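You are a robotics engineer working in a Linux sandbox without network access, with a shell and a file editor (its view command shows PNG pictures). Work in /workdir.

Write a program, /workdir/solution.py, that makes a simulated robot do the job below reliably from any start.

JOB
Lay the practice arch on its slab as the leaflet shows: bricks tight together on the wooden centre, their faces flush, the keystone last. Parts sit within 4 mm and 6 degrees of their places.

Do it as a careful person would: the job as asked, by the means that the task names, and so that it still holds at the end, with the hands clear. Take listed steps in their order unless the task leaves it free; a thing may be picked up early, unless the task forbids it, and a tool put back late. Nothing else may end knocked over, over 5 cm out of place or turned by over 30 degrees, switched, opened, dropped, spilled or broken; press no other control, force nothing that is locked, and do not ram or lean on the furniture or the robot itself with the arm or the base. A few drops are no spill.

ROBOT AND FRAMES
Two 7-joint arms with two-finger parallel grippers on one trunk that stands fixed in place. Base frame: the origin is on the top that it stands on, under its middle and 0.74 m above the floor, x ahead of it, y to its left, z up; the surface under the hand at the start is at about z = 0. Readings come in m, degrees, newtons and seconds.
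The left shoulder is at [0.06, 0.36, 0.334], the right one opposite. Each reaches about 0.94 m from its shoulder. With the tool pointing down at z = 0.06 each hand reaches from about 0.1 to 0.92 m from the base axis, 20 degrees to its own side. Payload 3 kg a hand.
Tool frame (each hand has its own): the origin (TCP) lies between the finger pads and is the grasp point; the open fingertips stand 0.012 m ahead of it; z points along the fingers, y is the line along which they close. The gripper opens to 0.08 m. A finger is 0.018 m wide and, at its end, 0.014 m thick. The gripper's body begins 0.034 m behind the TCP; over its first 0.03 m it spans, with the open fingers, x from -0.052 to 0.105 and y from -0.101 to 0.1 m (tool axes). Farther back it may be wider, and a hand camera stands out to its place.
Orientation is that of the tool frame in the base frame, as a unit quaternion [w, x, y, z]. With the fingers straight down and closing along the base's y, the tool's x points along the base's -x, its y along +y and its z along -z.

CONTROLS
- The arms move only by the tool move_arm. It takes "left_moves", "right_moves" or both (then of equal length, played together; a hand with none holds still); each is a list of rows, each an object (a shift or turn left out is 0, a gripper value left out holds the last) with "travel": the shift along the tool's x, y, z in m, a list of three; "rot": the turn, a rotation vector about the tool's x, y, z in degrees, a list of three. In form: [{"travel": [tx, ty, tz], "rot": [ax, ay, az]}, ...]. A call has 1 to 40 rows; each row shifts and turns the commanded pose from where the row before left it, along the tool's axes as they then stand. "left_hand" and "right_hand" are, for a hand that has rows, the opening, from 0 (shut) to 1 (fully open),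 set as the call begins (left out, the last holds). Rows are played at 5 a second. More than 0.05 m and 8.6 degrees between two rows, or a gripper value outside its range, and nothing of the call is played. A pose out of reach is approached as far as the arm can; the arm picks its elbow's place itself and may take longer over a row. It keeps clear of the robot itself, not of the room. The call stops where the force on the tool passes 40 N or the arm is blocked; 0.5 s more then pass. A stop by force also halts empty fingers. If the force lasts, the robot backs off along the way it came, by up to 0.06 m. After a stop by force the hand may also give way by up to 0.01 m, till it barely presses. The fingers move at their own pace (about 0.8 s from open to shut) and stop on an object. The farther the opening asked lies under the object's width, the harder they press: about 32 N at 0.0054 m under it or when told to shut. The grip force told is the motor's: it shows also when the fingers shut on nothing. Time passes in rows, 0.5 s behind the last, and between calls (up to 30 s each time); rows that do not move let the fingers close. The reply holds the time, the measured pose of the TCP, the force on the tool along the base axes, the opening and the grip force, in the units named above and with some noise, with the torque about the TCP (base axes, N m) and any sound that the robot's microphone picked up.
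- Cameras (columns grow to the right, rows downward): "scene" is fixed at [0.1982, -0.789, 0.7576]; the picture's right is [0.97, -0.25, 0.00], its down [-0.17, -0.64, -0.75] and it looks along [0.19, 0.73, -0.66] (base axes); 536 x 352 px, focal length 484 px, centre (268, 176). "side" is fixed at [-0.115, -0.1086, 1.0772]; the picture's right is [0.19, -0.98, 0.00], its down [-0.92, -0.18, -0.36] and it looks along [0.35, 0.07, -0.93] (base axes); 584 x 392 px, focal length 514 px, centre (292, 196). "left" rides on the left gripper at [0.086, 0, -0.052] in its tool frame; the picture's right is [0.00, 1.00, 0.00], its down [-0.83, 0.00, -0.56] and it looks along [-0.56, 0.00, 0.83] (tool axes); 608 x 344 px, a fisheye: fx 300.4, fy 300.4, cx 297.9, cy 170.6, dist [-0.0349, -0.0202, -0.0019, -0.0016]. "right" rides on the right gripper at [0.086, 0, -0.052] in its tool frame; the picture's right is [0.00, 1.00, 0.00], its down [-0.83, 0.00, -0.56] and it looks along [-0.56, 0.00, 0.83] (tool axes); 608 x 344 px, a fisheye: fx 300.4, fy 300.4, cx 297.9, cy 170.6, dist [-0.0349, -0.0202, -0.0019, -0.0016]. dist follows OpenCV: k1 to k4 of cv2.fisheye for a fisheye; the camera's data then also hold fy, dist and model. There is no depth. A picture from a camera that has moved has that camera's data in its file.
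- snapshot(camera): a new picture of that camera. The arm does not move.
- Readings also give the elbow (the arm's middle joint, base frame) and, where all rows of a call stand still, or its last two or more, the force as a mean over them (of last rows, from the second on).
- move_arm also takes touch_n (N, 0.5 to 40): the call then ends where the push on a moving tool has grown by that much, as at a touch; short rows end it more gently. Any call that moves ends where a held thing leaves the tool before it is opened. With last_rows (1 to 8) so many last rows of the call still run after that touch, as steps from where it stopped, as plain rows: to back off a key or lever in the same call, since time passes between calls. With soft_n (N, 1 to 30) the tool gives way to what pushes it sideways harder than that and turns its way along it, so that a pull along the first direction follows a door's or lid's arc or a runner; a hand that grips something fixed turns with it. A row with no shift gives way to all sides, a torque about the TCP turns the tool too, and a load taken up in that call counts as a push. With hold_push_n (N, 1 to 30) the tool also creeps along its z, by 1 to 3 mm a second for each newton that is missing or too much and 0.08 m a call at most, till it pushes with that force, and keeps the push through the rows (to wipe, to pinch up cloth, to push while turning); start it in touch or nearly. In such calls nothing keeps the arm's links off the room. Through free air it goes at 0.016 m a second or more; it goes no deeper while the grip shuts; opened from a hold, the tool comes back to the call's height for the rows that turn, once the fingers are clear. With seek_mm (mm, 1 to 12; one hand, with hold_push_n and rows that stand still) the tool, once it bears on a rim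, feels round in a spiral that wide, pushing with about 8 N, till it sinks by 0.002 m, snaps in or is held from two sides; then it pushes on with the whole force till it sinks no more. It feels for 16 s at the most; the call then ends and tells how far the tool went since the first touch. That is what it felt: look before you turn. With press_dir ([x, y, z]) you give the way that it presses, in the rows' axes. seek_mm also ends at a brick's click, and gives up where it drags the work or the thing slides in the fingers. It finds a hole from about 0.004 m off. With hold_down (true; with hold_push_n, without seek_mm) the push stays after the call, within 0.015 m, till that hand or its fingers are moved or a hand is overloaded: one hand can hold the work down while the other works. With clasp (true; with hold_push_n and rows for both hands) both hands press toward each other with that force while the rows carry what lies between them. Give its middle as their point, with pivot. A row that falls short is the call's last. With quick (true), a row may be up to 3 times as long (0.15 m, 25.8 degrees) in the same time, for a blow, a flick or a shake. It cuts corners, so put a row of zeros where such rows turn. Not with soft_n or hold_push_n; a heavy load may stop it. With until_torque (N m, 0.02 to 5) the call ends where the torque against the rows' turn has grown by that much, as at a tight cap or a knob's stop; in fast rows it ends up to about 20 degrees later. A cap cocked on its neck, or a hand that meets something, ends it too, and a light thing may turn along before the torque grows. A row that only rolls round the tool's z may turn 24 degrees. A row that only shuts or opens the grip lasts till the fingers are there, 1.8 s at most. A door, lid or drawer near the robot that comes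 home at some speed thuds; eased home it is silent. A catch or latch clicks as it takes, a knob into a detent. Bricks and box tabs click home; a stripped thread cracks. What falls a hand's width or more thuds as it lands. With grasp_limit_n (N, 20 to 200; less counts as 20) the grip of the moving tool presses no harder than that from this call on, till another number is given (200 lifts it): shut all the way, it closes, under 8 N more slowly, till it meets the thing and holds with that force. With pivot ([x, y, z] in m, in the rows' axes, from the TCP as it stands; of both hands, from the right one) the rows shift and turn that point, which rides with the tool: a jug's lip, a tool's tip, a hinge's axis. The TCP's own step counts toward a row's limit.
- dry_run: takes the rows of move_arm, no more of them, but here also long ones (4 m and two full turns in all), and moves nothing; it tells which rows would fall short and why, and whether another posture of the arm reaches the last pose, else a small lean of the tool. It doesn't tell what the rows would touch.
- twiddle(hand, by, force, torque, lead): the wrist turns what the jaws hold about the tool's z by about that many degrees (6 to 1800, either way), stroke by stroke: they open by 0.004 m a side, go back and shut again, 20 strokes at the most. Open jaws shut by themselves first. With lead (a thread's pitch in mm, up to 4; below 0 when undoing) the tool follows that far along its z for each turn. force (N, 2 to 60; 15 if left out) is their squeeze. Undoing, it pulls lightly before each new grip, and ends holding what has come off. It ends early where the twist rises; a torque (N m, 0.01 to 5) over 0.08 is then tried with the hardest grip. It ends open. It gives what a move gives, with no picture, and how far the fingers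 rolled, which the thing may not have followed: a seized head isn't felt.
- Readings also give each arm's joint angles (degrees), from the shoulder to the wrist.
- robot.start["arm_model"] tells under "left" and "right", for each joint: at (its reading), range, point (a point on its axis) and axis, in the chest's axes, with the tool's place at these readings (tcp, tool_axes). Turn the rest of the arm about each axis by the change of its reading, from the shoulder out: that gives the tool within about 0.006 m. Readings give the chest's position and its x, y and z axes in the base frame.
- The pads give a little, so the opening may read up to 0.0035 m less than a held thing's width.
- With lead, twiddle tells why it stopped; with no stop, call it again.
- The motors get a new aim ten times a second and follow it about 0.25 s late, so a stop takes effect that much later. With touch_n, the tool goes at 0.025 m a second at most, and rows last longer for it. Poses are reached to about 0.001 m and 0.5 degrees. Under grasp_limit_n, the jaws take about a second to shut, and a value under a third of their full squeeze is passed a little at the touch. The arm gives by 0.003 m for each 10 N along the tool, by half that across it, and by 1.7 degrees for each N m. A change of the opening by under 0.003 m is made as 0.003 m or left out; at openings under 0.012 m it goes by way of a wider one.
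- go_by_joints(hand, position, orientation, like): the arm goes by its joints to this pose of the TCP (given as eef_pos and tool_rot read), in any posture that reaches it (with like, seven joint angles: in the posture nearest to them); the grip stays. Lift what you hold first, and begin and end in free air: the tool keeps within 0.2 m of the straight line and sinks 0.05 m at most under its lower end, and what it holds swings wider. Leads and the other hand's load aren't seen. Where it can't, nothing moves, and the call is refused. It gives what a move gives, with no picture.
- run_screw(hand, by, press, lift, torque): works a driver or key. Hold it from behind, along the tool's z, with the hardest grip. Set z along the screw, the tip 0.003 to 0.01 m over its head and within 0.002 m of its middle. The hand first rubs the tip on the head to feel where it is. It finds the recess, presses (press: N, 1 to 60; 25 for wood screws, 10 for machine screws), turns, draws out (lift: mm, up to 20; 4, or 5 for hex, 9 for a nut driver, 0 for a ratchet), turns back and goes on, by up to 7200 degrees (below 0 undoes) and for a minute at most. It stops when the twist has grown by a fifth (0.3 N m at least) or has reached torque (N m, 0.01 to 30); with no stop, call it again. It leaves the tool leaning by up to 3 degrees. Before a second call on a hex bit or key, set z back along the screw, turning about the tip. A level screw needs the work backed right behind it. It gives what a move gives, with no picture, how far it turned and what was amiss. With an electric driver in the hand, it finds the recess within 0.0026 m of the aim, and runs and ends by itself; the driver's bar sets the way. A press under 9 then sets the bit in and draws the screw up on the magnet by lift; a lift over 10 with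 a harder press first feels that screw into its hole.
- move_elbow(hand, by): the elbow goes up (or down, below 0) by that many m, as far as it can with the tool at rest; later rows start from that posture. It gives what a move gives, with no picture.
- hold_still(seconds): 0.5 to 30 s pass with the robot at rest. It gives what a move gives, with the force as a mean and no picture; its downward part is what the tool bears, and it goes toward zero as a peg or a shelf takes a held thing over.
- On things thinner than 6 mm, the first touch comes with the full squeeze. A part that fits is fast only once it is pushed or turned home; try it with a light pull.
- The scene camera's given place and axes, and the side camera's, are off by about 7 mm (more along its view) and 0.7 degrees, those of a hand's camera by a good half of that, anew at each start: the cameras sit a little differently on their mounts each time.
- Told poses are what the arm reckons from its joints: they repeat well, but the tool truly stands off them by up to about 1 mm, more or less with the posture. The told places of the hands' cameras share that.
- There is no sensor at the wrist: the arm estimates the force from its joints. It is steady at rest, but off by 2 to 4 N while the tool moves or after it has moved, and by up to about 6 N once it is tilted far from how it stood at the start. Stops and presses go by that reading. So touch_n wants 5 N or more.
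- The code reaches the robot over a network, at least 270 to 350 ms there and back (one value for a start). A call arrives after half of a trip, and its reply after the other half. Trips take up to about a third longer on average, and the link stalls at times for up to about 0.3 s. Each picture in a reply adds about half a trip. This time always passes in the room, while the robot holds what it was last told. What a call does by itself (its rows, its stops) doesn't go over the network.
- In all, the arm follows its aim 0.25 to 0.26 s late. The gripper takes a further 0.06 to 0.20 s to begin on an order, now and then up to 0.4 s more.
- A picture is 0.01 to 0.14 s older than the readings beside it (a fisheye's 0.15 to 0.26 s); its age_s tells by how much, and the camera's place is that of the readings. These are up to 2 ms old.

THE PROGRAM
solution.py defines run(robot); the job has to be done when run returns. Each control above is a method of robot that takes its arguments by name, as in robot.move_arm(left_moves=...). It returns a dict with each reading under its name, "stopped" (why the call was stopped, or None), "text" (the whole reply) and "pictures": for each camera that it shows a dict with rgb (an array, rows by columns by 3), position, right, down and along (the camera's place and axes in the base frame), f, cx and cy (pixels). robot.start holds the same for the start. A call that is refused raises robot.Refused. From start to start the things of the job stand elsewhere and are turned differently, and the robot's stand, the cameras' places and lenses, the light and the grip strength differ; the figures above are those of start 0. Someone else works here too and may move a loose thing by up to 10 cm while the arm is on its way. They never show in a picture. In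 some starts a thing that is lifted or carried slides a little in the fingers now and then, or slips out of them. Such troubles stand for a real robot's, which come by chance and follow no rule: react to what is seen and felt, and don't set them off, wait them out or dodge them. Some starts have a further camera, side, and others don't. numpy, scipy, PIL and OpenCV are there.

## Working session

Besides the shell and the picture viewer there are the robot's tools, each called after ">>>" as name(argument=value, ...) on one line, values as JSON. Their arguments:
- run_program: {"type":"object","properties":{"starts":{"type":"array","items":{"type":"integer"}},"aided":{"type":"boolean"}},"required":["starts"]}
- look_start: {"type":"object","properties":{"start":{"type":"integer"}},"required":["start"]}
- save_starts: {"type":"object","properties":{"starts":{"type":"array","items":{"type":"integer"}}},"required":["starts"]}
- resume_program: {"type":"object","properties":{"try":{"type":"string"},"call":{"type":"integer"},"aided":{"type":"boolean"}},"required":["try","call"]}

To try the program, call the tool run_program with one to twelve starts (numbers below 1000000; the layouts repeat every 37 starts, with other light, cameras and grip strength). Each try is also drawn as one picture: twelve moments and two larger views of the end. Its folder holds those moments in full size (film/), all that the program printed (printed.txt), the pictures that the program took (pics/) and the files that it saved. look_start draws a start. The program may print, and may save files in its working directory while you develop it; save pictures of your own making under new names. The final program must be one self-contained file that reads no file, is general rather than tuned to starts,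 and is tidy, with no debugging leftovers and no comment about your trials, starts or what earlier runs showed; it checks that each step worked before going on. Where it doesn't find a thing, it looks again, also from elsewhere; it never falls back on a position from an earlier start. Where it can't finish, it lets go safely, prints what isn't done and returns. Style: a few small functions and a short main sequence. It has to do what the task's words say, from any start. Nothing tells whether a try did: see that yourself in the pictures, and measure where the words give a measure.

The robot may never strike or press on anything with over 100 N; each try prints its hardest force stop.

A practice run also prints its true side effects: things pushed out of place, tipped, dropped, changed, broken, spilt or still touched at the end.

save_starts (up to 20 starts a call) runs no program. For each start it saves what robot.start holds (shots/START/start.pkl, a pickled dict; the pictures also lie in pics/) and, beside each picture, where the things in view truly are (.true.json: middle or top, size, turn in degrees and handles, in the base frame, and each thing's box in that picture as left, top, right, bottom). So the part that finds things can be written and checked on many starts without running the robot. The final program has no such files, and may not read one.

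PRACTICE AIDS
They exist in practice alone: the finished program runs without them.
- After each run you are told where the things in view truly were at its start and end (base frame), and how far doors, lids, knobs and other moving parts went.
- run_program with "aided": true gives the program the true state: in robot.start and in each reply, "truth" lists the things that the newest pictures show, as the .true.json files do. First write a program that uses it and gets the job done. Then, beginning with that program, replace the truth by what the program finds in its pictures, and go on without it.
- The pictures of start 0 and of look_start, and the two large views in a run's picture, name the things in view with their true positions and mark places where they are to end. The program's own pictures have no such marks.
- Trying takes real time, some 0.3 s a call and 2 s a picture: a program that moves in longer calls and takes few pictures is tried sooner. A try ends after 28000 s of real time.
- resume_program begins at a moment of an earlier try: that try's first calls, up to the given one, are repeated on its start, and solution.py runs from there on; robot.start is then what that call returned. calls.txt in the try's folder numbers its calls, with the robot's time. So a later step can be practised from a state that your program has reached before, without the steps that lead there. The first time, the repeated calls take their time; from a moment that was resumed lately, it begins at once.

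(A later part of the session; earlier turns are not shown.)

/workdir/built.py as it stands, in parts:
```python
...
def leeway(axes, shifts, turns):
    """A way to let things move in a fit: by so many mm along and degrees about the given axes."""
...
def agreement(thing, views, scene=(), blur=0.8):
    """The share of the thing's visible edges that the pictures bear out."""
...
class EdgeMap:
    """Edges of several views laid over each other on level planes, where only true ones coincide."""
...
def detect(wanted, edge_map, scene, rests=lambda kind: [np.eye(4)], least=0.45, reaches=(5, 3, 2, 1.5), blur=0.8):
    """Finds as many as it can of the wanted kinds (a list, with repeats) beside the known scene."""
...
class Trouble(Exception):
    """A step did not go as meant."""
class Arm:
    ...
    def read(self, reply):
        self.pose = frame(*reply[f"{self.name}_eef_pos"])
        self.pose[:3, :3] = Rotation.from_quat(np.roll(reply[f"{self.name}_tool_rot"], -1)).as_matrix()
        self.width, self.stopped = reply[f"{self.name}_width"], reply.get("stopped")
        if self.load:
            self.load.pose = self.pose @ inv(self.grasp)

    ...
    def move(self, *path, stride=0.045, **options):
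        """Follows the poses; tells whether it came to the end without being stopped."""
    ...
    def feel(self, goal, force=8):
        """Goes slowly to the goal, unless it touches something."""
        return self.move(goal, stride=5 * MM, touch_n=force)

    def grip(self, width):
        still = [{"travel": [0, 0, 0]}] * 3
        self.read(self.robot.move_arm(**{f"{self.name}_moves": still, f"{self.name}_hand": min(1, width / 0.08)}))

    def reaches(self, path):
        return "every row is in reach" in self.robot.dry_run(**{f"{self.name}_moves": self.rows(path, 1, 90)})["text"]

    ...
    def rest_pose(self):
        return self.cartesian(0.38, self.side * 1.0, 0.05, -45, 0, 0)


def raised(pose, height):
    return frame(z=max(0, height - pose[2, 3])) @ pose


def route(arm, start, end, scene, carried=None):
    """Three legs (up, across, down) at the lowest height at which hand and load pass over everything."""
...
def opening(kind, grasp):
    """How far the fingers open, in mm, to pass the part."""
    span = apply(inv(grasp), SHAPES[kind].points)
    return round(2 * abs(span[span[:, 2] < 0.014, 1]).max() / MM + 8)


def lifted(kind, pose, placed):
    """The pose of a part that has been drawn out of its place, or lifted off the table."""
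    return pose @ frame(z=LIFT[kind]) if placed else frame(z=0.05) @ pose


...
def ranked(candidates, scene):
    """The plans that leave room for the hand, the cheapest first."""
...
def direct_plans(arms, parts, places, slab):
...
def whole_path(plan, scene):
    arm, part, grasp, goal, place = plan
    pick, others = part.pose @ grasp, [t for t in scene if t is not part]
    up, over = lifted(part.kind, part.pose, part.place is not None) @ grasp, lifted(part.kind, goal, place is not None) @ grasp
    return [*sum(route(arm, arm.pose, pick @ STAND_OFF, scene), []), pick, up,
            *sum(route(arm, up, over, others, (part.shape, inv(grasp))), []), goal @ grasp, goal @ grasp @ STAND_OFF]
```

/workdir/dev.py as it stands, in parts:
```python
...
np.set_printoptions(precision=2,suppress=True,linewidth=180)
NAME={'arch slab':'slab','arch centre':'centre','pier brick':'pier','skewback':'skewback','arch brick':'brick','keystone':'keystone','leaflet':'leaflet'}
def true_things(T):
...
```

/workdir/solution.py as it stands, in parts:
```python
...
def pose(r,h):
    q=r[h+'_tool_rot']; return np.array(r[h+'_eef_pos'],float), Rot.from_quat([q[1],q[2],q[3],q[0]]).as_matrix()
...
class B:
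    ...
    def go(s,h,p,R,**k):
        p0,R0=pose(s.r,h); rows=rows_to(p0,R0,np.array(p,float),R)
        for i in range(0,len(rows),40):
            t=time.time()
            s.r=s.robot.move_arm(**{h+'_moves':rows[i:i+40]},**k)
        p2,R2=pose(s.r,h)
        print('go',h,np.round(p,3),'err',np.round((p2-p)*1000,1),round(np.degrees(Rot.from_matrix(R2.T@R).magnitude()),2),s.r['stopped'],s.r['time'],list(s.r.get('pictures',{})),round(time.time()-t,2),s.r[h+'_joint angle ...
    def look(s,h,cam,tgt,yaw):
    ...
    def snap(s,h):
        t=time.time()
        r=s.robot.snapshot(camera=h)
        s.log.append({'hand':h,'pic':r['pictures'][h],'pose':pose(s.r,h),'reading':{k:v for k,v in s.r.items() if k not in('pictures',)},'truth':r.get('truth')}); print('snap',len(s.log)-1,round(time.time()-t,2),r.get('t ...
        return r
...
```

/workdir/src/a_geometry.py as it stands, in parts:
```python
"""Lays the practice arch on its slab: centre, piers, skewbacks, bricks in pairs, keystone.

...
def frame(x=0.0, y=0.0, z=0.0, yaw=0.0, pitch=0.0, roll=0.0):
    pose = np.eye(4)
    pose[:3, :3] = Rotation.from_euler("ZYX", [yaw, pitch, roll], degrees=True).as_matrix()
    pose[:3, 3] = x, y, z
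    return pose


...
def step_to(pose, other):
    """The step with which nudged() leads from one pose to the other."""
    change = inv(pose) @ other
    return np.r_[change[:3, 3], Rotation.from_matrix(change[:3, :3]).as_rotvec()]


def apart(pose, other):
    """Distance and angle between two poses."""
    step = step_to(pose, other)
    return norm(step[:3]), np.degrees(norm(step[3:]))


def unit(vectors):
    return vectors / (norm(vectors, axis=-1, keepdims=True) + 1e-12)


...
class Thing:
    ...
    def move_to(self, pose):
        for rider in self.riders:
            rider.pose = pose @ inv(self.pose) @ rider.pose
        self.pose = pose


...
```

```bash
cd /workdir && cat > src/e_job.py <<'E'


# ---------------------------------------------------------------- the job

def travel(arm, end, scene, **options):
    """Takes the hand and its load over everything to the end pose."""
    others = [t for t in scene if t is not arm.load]
    for leg in route(arm, arm.pose, end, others, (arm.load.shape, inv(arm.grasp)) if arm.load else None):
        distance, angle = apart(arm.pose, leg[-1])
        if (distance > 2 * MM or angle > 1) and not arm.move(*leg, **options):
            raise Trouble(f"the {arm.name} arm was held up on its way ({arm.stopped})")


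def park(arm, scene):
    if not arm.parked:
        travel(arm, arm.rest_pose(), scene)
        arm.parked = True


def looking(eye, target, yaw):
    """The tool pose at which its camera looks from the eye at the target."""
    along = unit(np.subtract(target, eye))
    down = unit(np.cross(along, frame(yaw=yaw)[:3, 1]))
    camera = frame(*eye)
    camera[:3, :3] = np.c_[np.cross(down, along), down, along]
    return camera @ inv(CAMERA)


SURVEY = [  # eye, target and yaw for the left hand; the right hand's are their mirror images
    ((0.42, 0.55, 0.45), (0.45, 0.58, 0), 0), ((0.42, 0.55, 0.40), (0.22, 0.62, 0), -130),
    ((0.40, 0.33, 0.45), (0.38, 0.25, 0), -90), ((0.42, 0.12, 0.40), (0.20, 0.10, 0), -170),
    ((0.42, 0.08, 0.45), (0.47, 0.08, 0), -15),
]
TABLE = (-0.1, -1.0), (0.8, 0.8)


def survey(arms):
    """Finds slab, leaflets and parts, and calibrates the hand cameras on them."""
    views, mounts = [], [arm.mount for arm in arms]
    for arm in arms:
        arm.move(raised(arm.pose, 0.38))
    for arm in arms:
        park(arm, [])
    for arm in arms:
        mirror = np.array([1, arm.side, 1])
        for eye, target, yaw in SURVEY:
            travel(arm, looking(eye * mirror, target * mirror, yaw * arm.side), [])
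            views.append(arm.look())
        park(arm, [])
    scene = detect(["slab"], EdgeMap(views, *TABLE, cell=5 * MM), [], least=0.4, reaches=(8, 5, 4), blur=2.5)
    fit(scene, views, reaches=(10, 8, 5, 3, 2, 1.5), mounts=mounts)
    leaflets = detect(["leaflet"] * 2, EdgeMap(views, (0.3, -1), (0.9, 1), cell=8 * MM), scene, least=0.6,
                      reaches=(20, 12, 8, 5, 3, 2), blur=1.2)
    stands = [Thing("stand", leaflet.pose) for leaflet in leaflets]
    scene += detect([kind for kind, places in STEPS for _ in places], EdgeMap(views, *TABLE), scene + stands)
    fit(scene, views, stands, reaches=(2, 1.5, 1.5), mounts=mounts)
    return scene + stands


ROUGHLY_LEVEL = leeway(np.eye(4), (5, 5, 0.7), (0.1, 0.1, 2))


def refit(thing, views, scene, ways=ROUGHLY_LEVEL):
    """Measures the thing anew; tells whether it is about where it was thought to be."""
    before = thing.pose
    fit([thing], views, scene, (8, 5, 3, 2, 1.5), ways)
    rating = agreement(thing, views, scene, blur=1)
    note("refit", thing, before, rating)
    if rating < 0.4:
        thing.move_to(before)
    return rating >= 0.4


def check_load(arm, view, scene):
    """Measures how the part lies in the fingers."""
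    if not refit(arm.load, [view], scene, leeway(view.tool, (3, 1, 3), (3, 4, 1))):
        raise Trouble(f"the {arm.load.kind} is not seen in the fingers")
    arm.grasp = inv(arm.load.pose) @ view.tool


def choose(plans, arms, scene):
    """The first plan that the arm can follow from where it is."""
    for plan in itertools.islice(plans, 40):
        for arm in arms:
            if arm is not plan.arm:
                park(arm, scene)
        if plan.arm.reaches(whole_path(plan, scene)):
            return plan
    return None


def pick(plan, scene):
    arm, part, grasp = plan[:3]
    travel(arm, part.pose @ grasp @ STAND_OFF, scene, **{f"{arm.name}_hand": opening(part.kind, grasp) / 80})
    views = []
    for stand_off in (frame(z=-0.04), frame()):
        views.append(arm.look())
        if not refit(part, views[-1:], scene):
            raise Trouble(f"the {part.kind} is no longer where it was")
        if not arm.feel(part.pose @ grasp @ stand_off):
            raise Trouble(f"the hand touched something on its way to the {part.kind}")
    arm.grip(0)
    arm.load, arm.grasp = part, grasp
    check_load(arm, arm.look(), scene)
    placed, part.place = part.place is not None, None
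    if not arm.move(lifted(part.kind, part.pose, placed) @ arm.grasp, stride=0.02):
        raise Trouble(f"the {part.kind} did not come up")


def put(plan, scene):
    arm, part, place, slab = plan.arm, plan.part, plan.place, scene[0]
    travel(arm, lifted(part.kind, plan.goal, True) @ arm.grasp, scene, stride=0.035)
    lift = LIFT[part.kind]
    for height in (lift, 0.012 if part.kind in ("brick", "keystone", "centre") else lift - 0.008, 0.0003):
        view = arm.look()
        check_load(arm, view, scene)
        if not refit(slab, [view], scene):
            raise Trouble("the slab is no longer where it was")
        note("aim", part, slab.pose @ place)
        arm.feel(slab.pose @ place @ frame(z=height) @ arm.grasp, 10)
    view = arm.look()
    check_load(arm, view, scene)
    refit(slab, [view], scene)
    note("seated", part, slab.pose @ place)
    arm.grip((opening(part.kind, arm.grasp) + 4) * MM)
    arm.load = None
    arm.move(arm.pose @ STAND_OFF, stride=0.025)
    view = arm.look()
    refit(slab, [view], scene)
    refit(part, [view], scene, leeway(part.pose, (2, 2, 1), (2, 3, 2)))
    note("released", part, slab.pose @ place)
    part.place = place
    slab.riders.append(part)


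def run(robot):
    arms = [Arm(robot, "left"), Arm(robot, "right")]
    scene = survey(arms)
    for kind, places in STEPS:
        for _ in places:
            loose = [t for t in scene if t.kind == kind and t.place is None]
            free = [p for p in places if not any(t.place is p for t in scene)]
            plan = choose(ranked(direct_plans(arms, loose, free, scene[0]), scene), arms, scene)
            note("plan", plan)
            pick(plan, scene)
            put(plan, scene)
    for arm in arms:
        park(arm, scene)
E
cat > src/zz_debug.txt <<'E'


# ================= development harness =================
import pickle, traceback, time as _time
_LOG = open("log.txt", "w")
_VIEWS = []
_STATE = {"t": 0, "truth": None, "n": 0}
_NAME = {'arch slab': 'slab', 'arch centre': 'centre', 'pier brick': 'pier', 'skewback': 'skewback', 'arch brick': 'brick', 'keystone': 'keystone'}


def _v(step):
    return "(%.1f %.1f %.1f | %.1f %.1f %.1f)" % (*(step[:3] * 1000), *np.degrees(step[3:]))


def _say(*a):
    print("%6.1f c%d v%d" % (_STATE["t"], _STATE["n"], len(_VIEWS) - 1), *a, file=_LOG, flush=True)


def _mid(thing, pose):
    m = frame(*thing.shape.middle)
    return step_to(pose @ m, thing.pose @ m)


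def note(what, *a):
    if what == "refit":
        _say("refit", a[0].kind, _v(_mid(a[0], a[1])), "rating %.2f" % a[2], "z %.1f" % (a[0].pose[2, 3] * 1000))
        _VIEWS[-1].setdefault("fits", []).append((a[0].kind, a[1], a[0].pose, [(r.kind, r.pose) for r in a[0].riders]))
    elif what == "plan":
        p = a[0]
        if p is None:
            _say("PLAN none")
        else:
            _say("PLAN", p.arm.name, p.part.kind, p.part.pose[:3, 3].round(3), "->", p.goal[:3, 3].round(3), "place" if p.place is not None else "table",
                 "cost %.1f" % getattr(ranked, "cost", -1), "grasp", (p.grasp[:3, 3] * 1000).round(), "lean/pitch", np.degrees(np.arcsin(p.grasp[1::-1, 2])).round())
    elif what in ("aim", "seated", "released", "final"):
        _say(what.upper(), a[0].kind, _v(_mid(a[0], a[1])))
    else:
        _say(what, *a)


class _Proxy:
    def __init__(self, robot):
        self._r, self.start, self.Refused = robot, robot.start, robot.Refused
        self._known = []
        self._watch(robot.start)

    def _watch(self, r):
        T = r.get("truth")
        if T is None:
            return
        T = T["things"] if isinstance(T, dict) else T
        for t in T:
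            if t["name"] in _NAME or t["name"] == "leaflet":
                c = np.array(t["centre"])
                same = [k for k in self._known if k["name"] == t["name"] and norm(np.array(k["centre"]) - c) < 0.004]
                if not same:
                    self._known.append(t)
                    if _STATE["n"] > 45:
                        _say("   truth", t["name"], t["centre"], t["yaw"], t["tilt"])

    def __getattr__(self, name):
        def call(**k):
            r = getattr(self._r, name)(**k)
            _STATE["n"] += 1
            _STATE["t"] = r.get("time") or _STATE["t"]
            if name == "snapshot":
                _VIEWS.append({"hand": k["camera"], "pic": r["pictures"][k["camera"]], "truth": r.get("truth"), "reading": _STATE["last"]})
                self._watch(r)
            elif name == "dry_run":
                if "every row is in reach" not in r["text"]:
                    _say("   dry:", r["text"][:260])
            else:
                _STATE["last"] = {a: b for a, b in r.items() if a not in ("pictures", "truth")}
                h = "left" if "left_moves" in k or k.get("hand") == "left" else "right"
                extra = [x for x in r["text"].split("\n") if "sound" in x or "hear" in x or "thud" in x]
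                if r.get("stopped") or extra:
                    _say("   STOP", h, r.get("stopped"), r[h + "_wrist_force"], "w", r[h + "_width"], extra)
                elif name == "move_arm" and ("touch_n" in k or k.get(h + "_hand") == 0):
                    _say("   mv", h, "F", r[h + "_wrist_force"], "w", r[h + "_width"], r[h + "_grasp_force"], "q", np.round(r[h + "_joint angles"]).astype(int), "elbow z", r[h + "_elbow"][2])
            return r
        return call


_run, _Arm, _ARMS = run, Arm, []


class Arm(_Arm):
    def __init__(self, *a):
        super().__init__(*a)
        _ARMS.append(self)


def run(robot):
    t0 = _time.time()
    proxy = _Proxy(robot)
    try:
        _run(proxy)
    except Exception as e:
        _say("CRASH", traceback.format_exc())
        print("CRASH", repr(e)[:200])
    _say("real", round(_time.time() - t0), "cpu", round(_time.process_time()))
    for v in _VIEWS:
        v["pic"] = {k: (cv2.imencode(".png", x)[1] if k == "rgb" else x) for k, x in v["pic"].items()}
    pickle.dump({"views": _VIEWS, "mounts": {a.name: a.mount for a in _ARMS}}, open("log.pkl", "wb"))
E
cat > build.sh <<'E'
cd /workdir; cat src/[a-y]_*.py src/zz_debug.txt > solution.py; python -c "import ast;ast.parse(open('solution.py').read())" && wc -l solution.py
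E
sh build.sh
```

```text
852 solution.py
```

>>> run_program(starts=[2,7,24,28], aided=true)

```text
start 2: the program ran to its end; ended at 238 s after 149 calls; force stops 0; side effects: none; picture: runs/009_start2/film.png
truly, at the start (base frame, m): arch slab middle [0.352, -0.032, 0.045], turned -91.0 degrees; arch centre middle [0.465, -0.028, 0.034], turned -83.0 degrees; pier brick middle [0.421, 0.258, 0.017], turned -49.0 degrees; skewback middle [0.188, 0.274, 0.019], turned 51.0 degrees; pier brick middle [0.143, -0.218, 0.017], turned 157.0 degrees; skewback middle [0.475, -0.201, 0.019], turned 26.0 degrees; arch brick middle [0.336, 0.21, 0.028], turned -15.0 degrees; arch brick middle [0.45, 0.155, 0.028], turned -9.0 degrees; arch brick middle [0.208, 0.023, 0.028], turned 110.0 degrees; arch brick middle [0.214, -0.072, 0.028], turned 51.0 degrees; arch brick middle [0.382, -0.445, 0.028], turned -64.0 degrees; arch brick middle [0.31, -0.364, 0.028], turned 105.0 degrees; keystone middle [0.659, -0.205, 0.036], turned -59.0 degrees; leaflet middle [0.63, 0.083, 0.133], turned -90.0 degrees; filling collar middle [0.377, 0.41, 0.01], turned 0.0 degrees; wing nut middle [0.372, 0.505, 0.012], turned -10.0 degrees
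truly, at the end (base frame, m): arch slab middle [0.352, -0.032, 0.045], turned -91.0 degrees; arch centre middle [0.352, -0.032, 0.061], turned -90.0 degrees; pier brick middle [0.351, -0.153, 0.044], turned -91.0 degrees; skewback middle [0.188, 0.274, 0.019], turned 51.0 degrees; pier brick middle [0.143, -0.218, 0.017], turned 157.0 degrees; skewback middle [0.475, -0.201, 0.019], turned 26.0 degrees; arch brick middle [0.336, 0.21, 0.028], turned -15.0 degrees; arch brick middle [0.45, 0.155, 0.028], turned -9.0 degrees; arch brick middle [0.208, 0.023, 0.028], turned 110.0 degrees; arch brick middle [0.214, -0.072, 0.028], turned 51.0 degrees; arch brick middle [0.382, -0.445, 0.028], turned -64.0 degrees; arch brick middle [0.31, -0.364, 0.028], turned 105.0 degrees; keystone middle [0.659, -0.205, 0.036], turned -59.0 degrees; mould plate middle [0.352, 0.715, 0.049], turned -90.0 degrees; spacer middle [0.247, 0.575, 0.01], turned -90.0 degrees; wing nut middle [0.282, 0.505, 0.012], turned -10.0 degrees
CRASH TypeError("'NoneType' object is not subscriptable")

start 7: the program ran to its end; ended at 409 s after 228 calls; force stops 0; side effects: arch brick1 is still touched; picture: runs/009_start7/film.png
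truly, at the start (base frame, m): arch slab middle [0.325, -0.011, 0.045], turned -98.0 degrees; arch centre middle [0.449, -0.063, 0.034], turned -87.0 degrees; pier brick middle [0.463, 0.128, 0.017], turned 174.0 degrees; skewback middle [0.147, 0.199, 0.019], turned 1.0 degrees; pier brick middle [0.476, -0.382, 0.017], turned -70.0 degrees; skewback middle [0.065, -0.108, 0.019], turned -73.0 degrees; arch brick middle [0.181, 0.051, 0.028], turned -61.0 degrees; arch brick middle [0.459, 0.233, 0.028], turned -172.0 degrees; arch brick middle [0.352, 0.233, 0.028], turned -127.0 degrees; arch brick middle [0.319, -0.246, 0.028], turned 80.0 degrees; arch brick middle [0.081, -0.21, 0.028], turned -89.0 degrees; arch brick middle [0.249, -0.349, 0.028], turned -130.0 degrees; keystone middle [0.451, -0.225, 0.036], turned 35.0 degrees; leaflet middle [0.641, -0.025, 0.133], turned -90.0 degrees; filling collar middle [0.377, 0.41, 0.01], turned 0.0 degrees
truly, at the end (base frame, m): arch slab middle [0.325, -0.011, 0.045], turned -98.0 degrees; arch centre middle [0.325, -0.012, 0.061], turned 82.0 degrees; pier brick middle [0.342, 0.109, 0.044], turned 82.0 degrees; skewback middle [0.343, 0.108, 0.08], turned 82.0 degrees; pier brick middle [0.307, -0.131, 0.044], turned -98.0 degrees; skewback middle [0.308, -0.131, 0.08], turned -99.0 degrees; arch brick middle [0.181, 0.051, 0.028], turned -61.0 degrees; arch brick middle [0.337, 0.077, 0.09], turned -99.0 degrees; arch brick middle [0.352, 0.233, 0.028], turned -127.0 degrees; arch brick middle [0.319, -0.246, 0.028], turned 80.0 degrees; arch brick middle [0.081, -0.21, 0.028], turned -89.0 degrees; arch brick middle [0.249, -0.349, 0.028], turned -130.0 degrees; keystone middle [0.451, -0.225, 0.036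], turned 35.0 degrees; leaflet middle [0.641, -0.025, 0.133], turned -90.0 degrees; filling collar middle [0.377, 0.41, 0.01], turned 0.0 degrees; wing nut middle [0.372, 0.505, 0.012], turned -10.0 degrees
CRASH Trouble('the brick is not seen in the fingers')

start 24: the program ran to its end; ended at 172 s after 77 calls; force stops 0; side effects: none; picture: runs/009_start24/film.png
truly, at the start (base frame, m): arch slab middle [0.335, -0.009, 0.045], turned -97.0 degrees; arch centre middle [0.473, -0.093, 0.034], turned -81.0 degrees; pier brick middle [0.392, 0.294, 0.017], turned -103.0 degrees; skewback middle [0.502, 0.287, 0.019], turned 16.0 degrees; pier brick middle [0.511, -0.416, 0.017], turned -152.0 degrees; skewback middle [0.09, -0.164, 0.019], turned 2.0 degrees; arch brick middle [0.101, 0.151, 0.028], turned -83.0 degrees; arch brick middle [0.187, 0.044, 0.028], turned -99.0 degrees; arch brick middle [0.19, -0.048, 0.028], turned 16.0 degrees; arch brick middle [0.264, -0.316, 0.028], turned 170.0 degrees; arch brick middle [0.114, -0.038, 0.028], turned 125.0 degrees; arch brick middle [0.218, -0.225, 0.028], turned -90.0 degrees; keystone middle [0.4, -0.258, 0.036], turned -95.0 degrees; leaflet middle [0.637, 0.004, 0.133], turned -86.0 degrees; filling collar middle [0.377, 0.41, 0.01], turned 0.0 degrees
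truly, at the end (base frame, m): arch slab middle [0.335, -0.009, 0.045], turned -97.0 degrees; arch centre middle [0.336, -0.009, 0.061], turned 83.0 degrees; pier brick middle [0.392, 0.294, 0.017], turned -103.0 degrees; skewback middle [0.502, 0.287, 0.019], turned 16.0 degrees; pier brick middle [0.451, -0.459, 0.017], turned -155.0 degrees; skewback middle [0.09, -0.164, 0.019], turned 2.0 degrees; arch brick middle [0.101, 0.151, 0.028], turned -83.0 degrees; arch brick middle [0.187, 0.044, 0.028], turned -99.0 degrees; arch brick middle [0.19, -0.048, 0.028], turned 16.0 degrees; arch brick middle [0.264, -0.316, 0.028], turned 170.0 degrees; arch brick middle [0.114, -0.038, 0.028], turned 125.0 degrees; arch brick middle [0.218, -0.225, 0.028], turned -90.0 degrees; keystone middle [0.4, -0.258, 0.036], turned -95.0 degrees; mould plate middle [0.352, 0.715, 0.049], turned -90.0 degrees; spacer middle [0.247, 0.575, 0.01], turned -90.0 degrees; wing nut middle [0.282, 0.505, 0.012], turned -10.0 degrees
CRASH Trouble('the pier is no longer where it was')

start 28: the program ran to its end; ended at 140 s after 59 calls; force stops 0; side effects: arch centre is still touched; picture: runs/009_start28/film.png
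truly, at the start (base frame, m): arch slab middle [0.342, -0.034, 0.045], turned -86.0 degrees; arch centre middle [0.459, -0.014, 0.034], turned -89.0 degrees; pier brick middle [0.387, 0.265, 0.017], turned -130.0 degrees; skewback middle [0.269, 0.235, 0.019], turned -171.0 degrees; pier brick middle [0.533, -0.29, 0.017], turned -107.0 degrees; skewback middle [0.377, -0.33, 0.019], turned -96.0 degrees; arch brick middle [0.129, -0.007, 0.028], turned 73.0 degrees; arch brick middle [0.172, 0.059, 0.028], turned 9.0 degrees; arch brick middle [0.293, 0.33, 0.028], turned -52.0 degrees; arch brick middle [0.193, -0.169, 0.028], turned 57.0 degrees; arch brick middle [0.198, -0.077, 0.028], turned 118.0 degrees; arch brick middle [0.544, -0.185, 0.028], turned -110.0 degrees; keystone middle [0.233, -0.332, 0.036], turned 17.0 degrees; leaflet middle [0.637, 0.075, 0.133], turned -93.0 degrees
truly, at the end (base frame, m): arch slab middle [0.342, -0.034, 0.045], turned -86.0 degrees; arch centre middle [0.341, -0.034, 0.099], turned -86.0 degrees; pier brick middle [0.387, 0.265, 0.017], turned -130.0 degrees; skewback middle [0.269, 0.235, 0.019], turned -171.0 degrees; pier brick middle [0.533, -0.29, 0.017], turned -107.0 degrees; skewback middle [0.377, -0.33, 0.019], turned -96.0 degrees; arch brick middle [0.129, -0.007, 0.028], turned 73.0 degrees; arch brick middle [0.172, 0.059, 0.028], turned 9.0 degrees; arch brick middle [0.293, 0.33, 0.028], turned -52.0 degrees; arch brick middle [0.193, -0.169, 0.028], turned 57.0 degrees; arch brick middle [0.198, -0.077, 0.028], turned 118.0 degrees; arch brick middle [0.544, -0.185, 0.028], turned -110.0 degrees; keystone middle [0.233, -0.332, 0.036], turned 17.0 degrees; leaflet middle [0.637, 0.075, 0.133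], turned -93.0 degrees
CRASH Trouble('the slab is no longer where it was')
```

```bash
cd /workdir && grep -v "^  \|Traceback" runs/009_start7/log.txt | cut -c1-170 | head -0; cut -c1-175 runs/009_start7/log.txt | awk 'NR<=62'; echo ....; tail -32 runs/009_start7/log.txt | cut -c1-175
```

```text
  87.1 c43 v9 PLAN right centre [ 0.449 -0.063  0.   ] -> [ 0.325 -0.011  0.026] place cost 12.5 grasp [ 0.  0. 50.] lean/pitch [ 0. -0.]
 124.4 c46 v10 refit centre (-0.4 -0.8 0.5 | 0.0 0.0 -0.1) rating 0.79 z 0.5
 129.1 c47 v10    mv right F [-0.3, 1.2, 0.7] w 0.0541 0.0 q [ 31  16   6 139  -4  24 -53] elbow z 0.614
 130.4 c49 v11 refit centre (-0.3 -0.2 0.1 | -0.0 -0.0 0.0) rating 0.80 z 0.6
 133.6 c50 v11    mv right F [0.6, 0.6, 0.7] w 0.0541 0.1 q [ 32  23   4 138  -7  19 -50] elbow z 0.5922
 135.7 c51 v11    mv right F [0.9, 0.6, 0.9] w 0.0461 21.1 q [ 32  23   4 138  -7  20 -51] elbow z 0.5922
 137.1 c53 v12 refit centre (0.5 -1.3 0.1 | 0.2 1.2 -0.4) rating 0.72 z 0.5
 148.1 c59 v13    truth arch centre [0.323, -0.011, 0.101] 82.0 0
 148.1 c59 v13 refit centre (-0.3 0.2 0.0 | 0.4 0.1 0.0) rating 0.71 z 67.4
 148.1 c59 v13 refit slab (0.0 -1.8 -0.2 | -0.0 0.0 0.4) rating 0.46 z -0.2
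 148.1 c59 v13 AIM centre (0.4 2.7 41.5 | 0.4 0.5 0.0)
 149.7 c60 v13    mv right F [0.4, 3.0, -1.4] w 0.0458 21.4 q [  19    8   32  150   -9   22 -204] elbow z 0.638
 151.0 c62 v14 refit centre (-0.0 0.0 -0.0 | 0.1 -0.1 -0.0) rating 0.69 z 65.8
 151.0 c62 v14 refit slab (-0.0 0.2 -0.0 | 0.0 0.0 -0.1) rating 0.56 z -0.2
 151.0 c62 v14 AIM centre (-0.3 -0.2 40.0 | 0.4 -0.1 0.1)
 153.6 c63 v14    mv right F [0.8, 1.1, -1.4] w 0.0458 21.0 q [  22   13   27  149  -18   18 -197] elbow z 0.625
 155.0 c65 v15    truth arch centre [0.326, -0.012, 0.071] 82.0 1
 155.0 c65 v15 refit centre (0.2 -0.1 0.1 | -0.3 0.1 0.2) rating 0.66 z 37.6
 155.0 c65 v15 refit slab (0.0 0.1 0.3 | 0.0 0.0 -0.3) rating 0.76 z 0.1
 155.0 c65 v15 AIM centre (0.3 -0.7 11.5 | -0.4 0.2 0.6)
 156.9 c66 v15    mv right F [-0.3, 2.8, 3.0] w 0.0458 21.1 q [  23   15   25  149  -21   17 -194] elbow z 0.62
 158.3 c68 v16    truth arch centre [0.325, -0.012, 0.061] 82.0 1
 158.3 c68 v16 refit centre (-0.9 -0.1 0.0 | -0.2 0.5 0.2) rating 0.73 z 27.5
 158.3 c68 v16 refit slab (-0.0 -0.0 -0.1 | -0.0 0.0 0.0) rating 0.75 z 0.0
 158.3 c68 v16 SEATED centre (-0.8 -0.0 1.4 | -0.4 0.4 0.2)
 165.2 c72 v17 refit slab (-1.4 0.4 0.0 | 0.0 0.0 -0.0) rating 0.79 z 0.0
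 165.2 c72 v17 refit centre (0.0 0.3 0.8 | 0.7 -0.5 -0.1) rating 0.78 z 27.2
 165.2 c72 v17 RELEASED centre (-0.1 -0.3 1.1 | 0.2 -0.4 0.1)
 165.2 c73 v17 PLAN right pier [ 0.476 -0.382  0.   ] -> [ 0.309 -0.132  0.026] place cost 2.3 grasp [-22.   0.  30.] lean/pitch [ 0. -0.]
 174.6 c77 v18 refit pier (-0.7 -0.8 -0.1 | -0.0 -0.0 -0.1) rating 0.88 z -0.1
 178.5 c78 v18    mv right F [0.3, 1.8, 1.8] w 0.0538 0.0 q [-58  20  48 151 -46  22 -77] elbow z 0.6118
 179.8 c80 v19 refit pier (0.3 -0.1 0.2 | 0.0 -0.0 0.0) rating 0.86 z 0.2
 183.0 c81 v19    mv right F [1.7, 2.2, 0.2] w 0.0538 0.1 q [-48  27  36 147 -59  18 -68] elbow z 0.5848
 184.6 c82 v19    mv right F [2.1, 2.4, 0.8] w 0.0461 21.2 q [-48  27  36 147 -59  18 -68] elbow z 0.5848
 185.9 c84 v20 refit pier (-0.4 -1.2 -0.0 | -0.3 0.0 0.2) rating 0.67 z -0.0
 194.6 c90 v21    truth pier brick [0.311, -0.132, 0.121] -99.0 0
 194.6 c90 v21 refit pier (-0.1 -0.0 -0.0 | 0.3 0.1 0.0) rating 0.66 z 103.7
 194.6 c90 v21 refit slab (1.9 1.9 -0.4 | -0.0 -0.0 0.1) rating 0.62 z -0.3
 194.6 c90 v21 AIM pier (0.8 2.4 78.0 | 0.3 0.3 -0.4)
 196.2 c91 v21    mv right F [2.0, 0.6, -1.1] w 0.0461 21.2 q [-96  10 137 164 -16  25 -25] elbow z 0.656
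 197.5 c93 v22 refit pier (0.0 -0.0 -0.0 | -0.0 0.0 0.1) rating 0.66 z 101.9
 197.5 c93 v22 refit slab (0.3 -0.1 -0.0 | -0.0 -0.0 -0.0) rating 0.60 z -0.4
 197.5 c93 v22 AIM pier (0.5 -0.1 76.3 | -0.3 -0.0 -0.3)
 199.3 c94 v22    mv right F [-0.6, -0.1, -0.9] w 0.0461 20.9 q [-94   7 136 164 -15  22 -26] elbow z 0.6551
 200.6 c96 v23    truth pier brick [0.309, -0.13, 0.111] -98.0 0
 200.6 c96 v23 refit pier (-0.0 0.1 0.1 | 0.5 0.1 -0.1) rating 0.63 z 93.5
 200.6 c96 v23 refit slab (0.2 0.1 0.2 | -0.0 -0.0 -0.0) rating 0.69 z -0.2
 200.6 c96 v23 AIM pier (-0.3 0.5 67.7 | 0.5 0.1 0.1)
 205.2 c97 v23    STOP right stopped in row 14 (right hand): the force on the tool changed by as much as was asked; the commanded pose now lies on the row's line, as far along
 206.5 c99 v24    truth pier brick [0.307, -0.131, 0.045] -98.0 0
 206.5 c99 v24 refit pier (0.5 0.0 0.2 | -0.0 -0.1 0.0) rating 0.65 z 27.6
 206.5 c99 v24 refit slab (-0.4 0.1 -0.0 | -0.0 -0.0 -0.1) rating 0.58 z -0.2
 206.5 c99 v24 SEATED pier (0.7 -0.6 1.8 | -0.1 0.1 0.2)
 212.1 c103 v25 refit slab (-0.3 -0.3 -0.0 | -0.1 -0.0 0.0) rating 0.81 z -0.3
 212.1 c103 v25 refit pier (-0.9 0.4 1.4 | 0.0 0.3 -0.6) rating 0.68 z 26.4
 212.1 c103 v25 RELEASED pier (-0.1 -0.6 0.6 | -0.1 0.2 -0.3)
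 217.8 c105 v25 PLAN left pier [0.462 0.128 0.   ] -> [0.342 0.11  0.026] place cost 4.1 grasp [-22.   0.  30.] lean/pitch [ 0. -0.]
 224.2 c108 v26 refit pier (-0.4 0.2 0.4 | -0.0 -0.0 -0.2) rating 0.81 z 0.4
 228.0 c109 v26    mv left F [-1.7, -0.9, 1.0] w 0.0541 0.1 q [ 29  19   0 140   0  22  22] elbow z 0.605
 229.4 c111 v27 refit pier (-0.1 -0.4 0.1 | -0.0 -0.0 0.1) rating 0.75 z 0.5
 232.4 c112 v27    mv left F [-2.2, -0.3, 2.1] w 0.0541 0.0 q [ 29  26   0 138   0  17  23] elbow z 0.583
 234.1 c113 v27    mv left F [-2.0, -0.4, 2.1] w 0.0458 21.0 q [ 29  26   0 138   0  17  23] elbow z 0.584
....
 387.3 c213 v52 refit brick (-0.5 -0.4 -0.0 | -0.1 -0.1 -0.2) rating 0.60 z -0.0
 396.7 c219 v53    truth arch brick [0.342, 0.116, 0.137] -99.0 39
 396.7 c219 v53 refit brick (-0.1 0.0 -0.0 | 0.1 0.4 0.2) rating 0.72 z 116.6
 396.7 c219 v53 refit slab (-0.9 -0.3 -0.1 | 0.1 0.0 -0.2) rating 0.75 z 0.0
 396.7 c219 v53 AIM brick (0.4 0.9 62.0 | -0.2 0.5 0.0)
 398.5 c220 v53    mv left F [-1.2, 0.3, -0.9] w 0.0458 20.7 q [   1  -11   36  162   74   34 -127] elbow z 0.6571
 399.8 c222 v54 refit brick (-0.0 -0.0 0.0 | 0.0 -0.1 0.0) rating 0.75 z 117.2
 399.8 c222 v54 refit slab (0.1 -0.2 -0.1 | 0.1 0.0 0.1) rating 0.72 z -0.0
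 399.8 c222 v54 AIM brick (-0.3 0.4 62.5 | 0.2 -0.0 -0.1)
 403.5 c223 v54    mv left F [-2.6, -0.9, 1.4] w 0.0458 20.9 q [   4    2   39  157   82   24 -134] elbow z 0.648
 404.9 c225 v55    truth arch brick [0.339, 0.085, 0.099] -98.0 38
 404.9 c225 v55 refit brick (0.4 -0.1 -0.1 | -0.2 -0.7 -0.0) rating 0.66 z 77.5
 404.9 c225 v55 refit slab (-0.6 1.0 -0.0 | 0.0 0.0 -0.6) rating 0.53 z -0.1
 404.9 c225 v55 AIM brick (0.5 -0.6 12.7 | -0.3 -0.5 0.4)
 406.9 c226 v55    mv left F [-2.8, -1.7, 7.2] w 0.0458 21.1 q [   5    5   39  156   85   22 -137] elbow z 0.6431
 408.2 c228 v56    truth arch brick [0.337, 0.077, 0.09] -99.0 39
 408.2 c228 v56 refit brick (0.0 -0.0 -0.0 | -0.0 -0.4 -0.1) rating 0.38 z 69.0
 408.2 c228 v56 CRASH Traceback (most recent call last):
  File "solution.py", line 845, in run
    _run(proxy)
    ~~~~^^^^^^^
  File "solution.py", line 746, in run
    put(plan, scene)
    ~~~^^^^^^^^^^^^^
  File "solution.py", line 722, in put
    check_load(arm, view, scene)
    ~~~~~~~~~~^^^^^^^^^^^^^^^^^^
  File "solution.py", line 677, in check_load
    raise Trouble(f"the {arm.load.kind} is not seen in the fingers")
<run_path>.Trouble: the brick is not seen in the fingers

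 408.2 c228 v56 real 416 cpu 55
```

```bash
cd /workdir && grep -h "dry:\|PLAN" runs/009_start2/log.txt | cut -c1-330 | awk 'NR<=10'; grep -v "^  File\|^    " runs/009_start28/log.txt | cut -c1-175 | tail -12; tail -1 runs/009_*/log.txt
```

```text
  82.1 c41 v9 PLAN right centre [ 0.465 -0.027  0.   ] -> [ 0.351 -0.031  0.026] place cost 0.9 grasp [ 0.  0. 50.] lean/pitch [0. 8.]
 160.9 c72 v17    dry: left hand would fall short: row 8, 9, 10, 11, 12 (row 8: the arm would meet the other arm; short by 0.009 m and 0.0 degrees; another posture of the arm reaches the last pose)
 160.9 c73 v17    dry: left hand would fall short: row 8, 9, 10, 11, 12 (row 8: the arm would meet the other arm; short by 0.03 m and 1.0 degrees; another posture of the arm reaches the last pose)
 160.9 c74 v17    dry: left hand would fall short: row 8, 9, 10, 11, 12 (row 8: the arm would meet the other arm; short by 0.009 m and 0.0 degrees; another posture of the arm reaches the last pose)
 160.9 c75 v17    dry: left hand would fall short: row 8, 9, 10, 11, 12 (row 8: the arm would meet the other arm; short by 0.016 m and 0.0 degrees; another posture of the arm reaches the last pose)
 160.9 c76 v17    dry: left hand would fall short: row 8, 9, 10, 11, 12, 13 (row 8: the arm would meet the other arm; short by 0.033 m and 5.0 degrees; another posture of the arm reaches the last pose)
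 160.9 c77 v17 PLAN right pier [0.421 0.258 0.   ] -> [ 0.349 -0.152  0.027] place cost 5.7 grasp [-22.   0.  30.] lean/pitch [ 0. -0.]
 217.4 c110 v25    dry: left hand would fall short: row 8, 9, 10, 11, 12 (row 8: the arm would meet the other arm; short by 0.01 m and 0.0 degrees; another posture of the arm reaches the last pose)
 217.4 c111 v25    dry: left hand would fall short: row 8, 9, 10, 11, 12 (row 8: the arm would meet the other arm; short by 0.032 m and 1.0 degrees; another posture of the arm reaches the last pose)
 217.4 c112 v25    dry: left hand would fall short: row 8, 9, 10, 11, 12 (row 8: the arm would meet the other arm; short by 0.01 m and 0.0 degrees; another posture of the arm reaches the last pose)
 124.4 c47 v10    mv left F [-1.5, 1.0, 0.6] w 0.054 0.2 q [ 44  23  -1 128   1  30 -47] elbow z 0.5919
 125.8 c49 v11 refit centre (-0.1 0.3 -0.0 | 0.0 0.0 -0.0) rating 0.81 z 0.7
 128.7 c50 v11    mv left F [-1.4, 1.8, 0.8] w 0.054 0.1 q [ 44  29  -1 127   1  25 -47] elbow z 0.5719
 130.4 c51 v11    mv left F [-1.3, 1.8, 1.7] w 0.046 23.8 q [ 44  29  -1 127   1  25 -47] elbow z 0.5719
 131.7 c53 v12 refit centre (-0.9 0.2 0.1 | 0.2 -0.7 0.1) rating 0.69 z 0.7
 139.0 c59 v13    truth arch centre [0.341, -0.034, 0.099] -86.0 0
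 139.0 c59 v13 refit centre (-0.0 0.1 0.0 | 0.0 -0.1 0.0) rating 0.69 z 65.6
 139.0 c59 v13 refit slab (0.0 1.3 0.0 | 0.0 0.0 -0.2) rating 0.18 z 0.0
 139.0 c59 v13 CRASH Traceback (most recent call last):
<run_path>.Trouble: the slab is no longer where it was

 139.0 c59 v13 real 188 cpu 48tail: option used in invalid context -- 1
```

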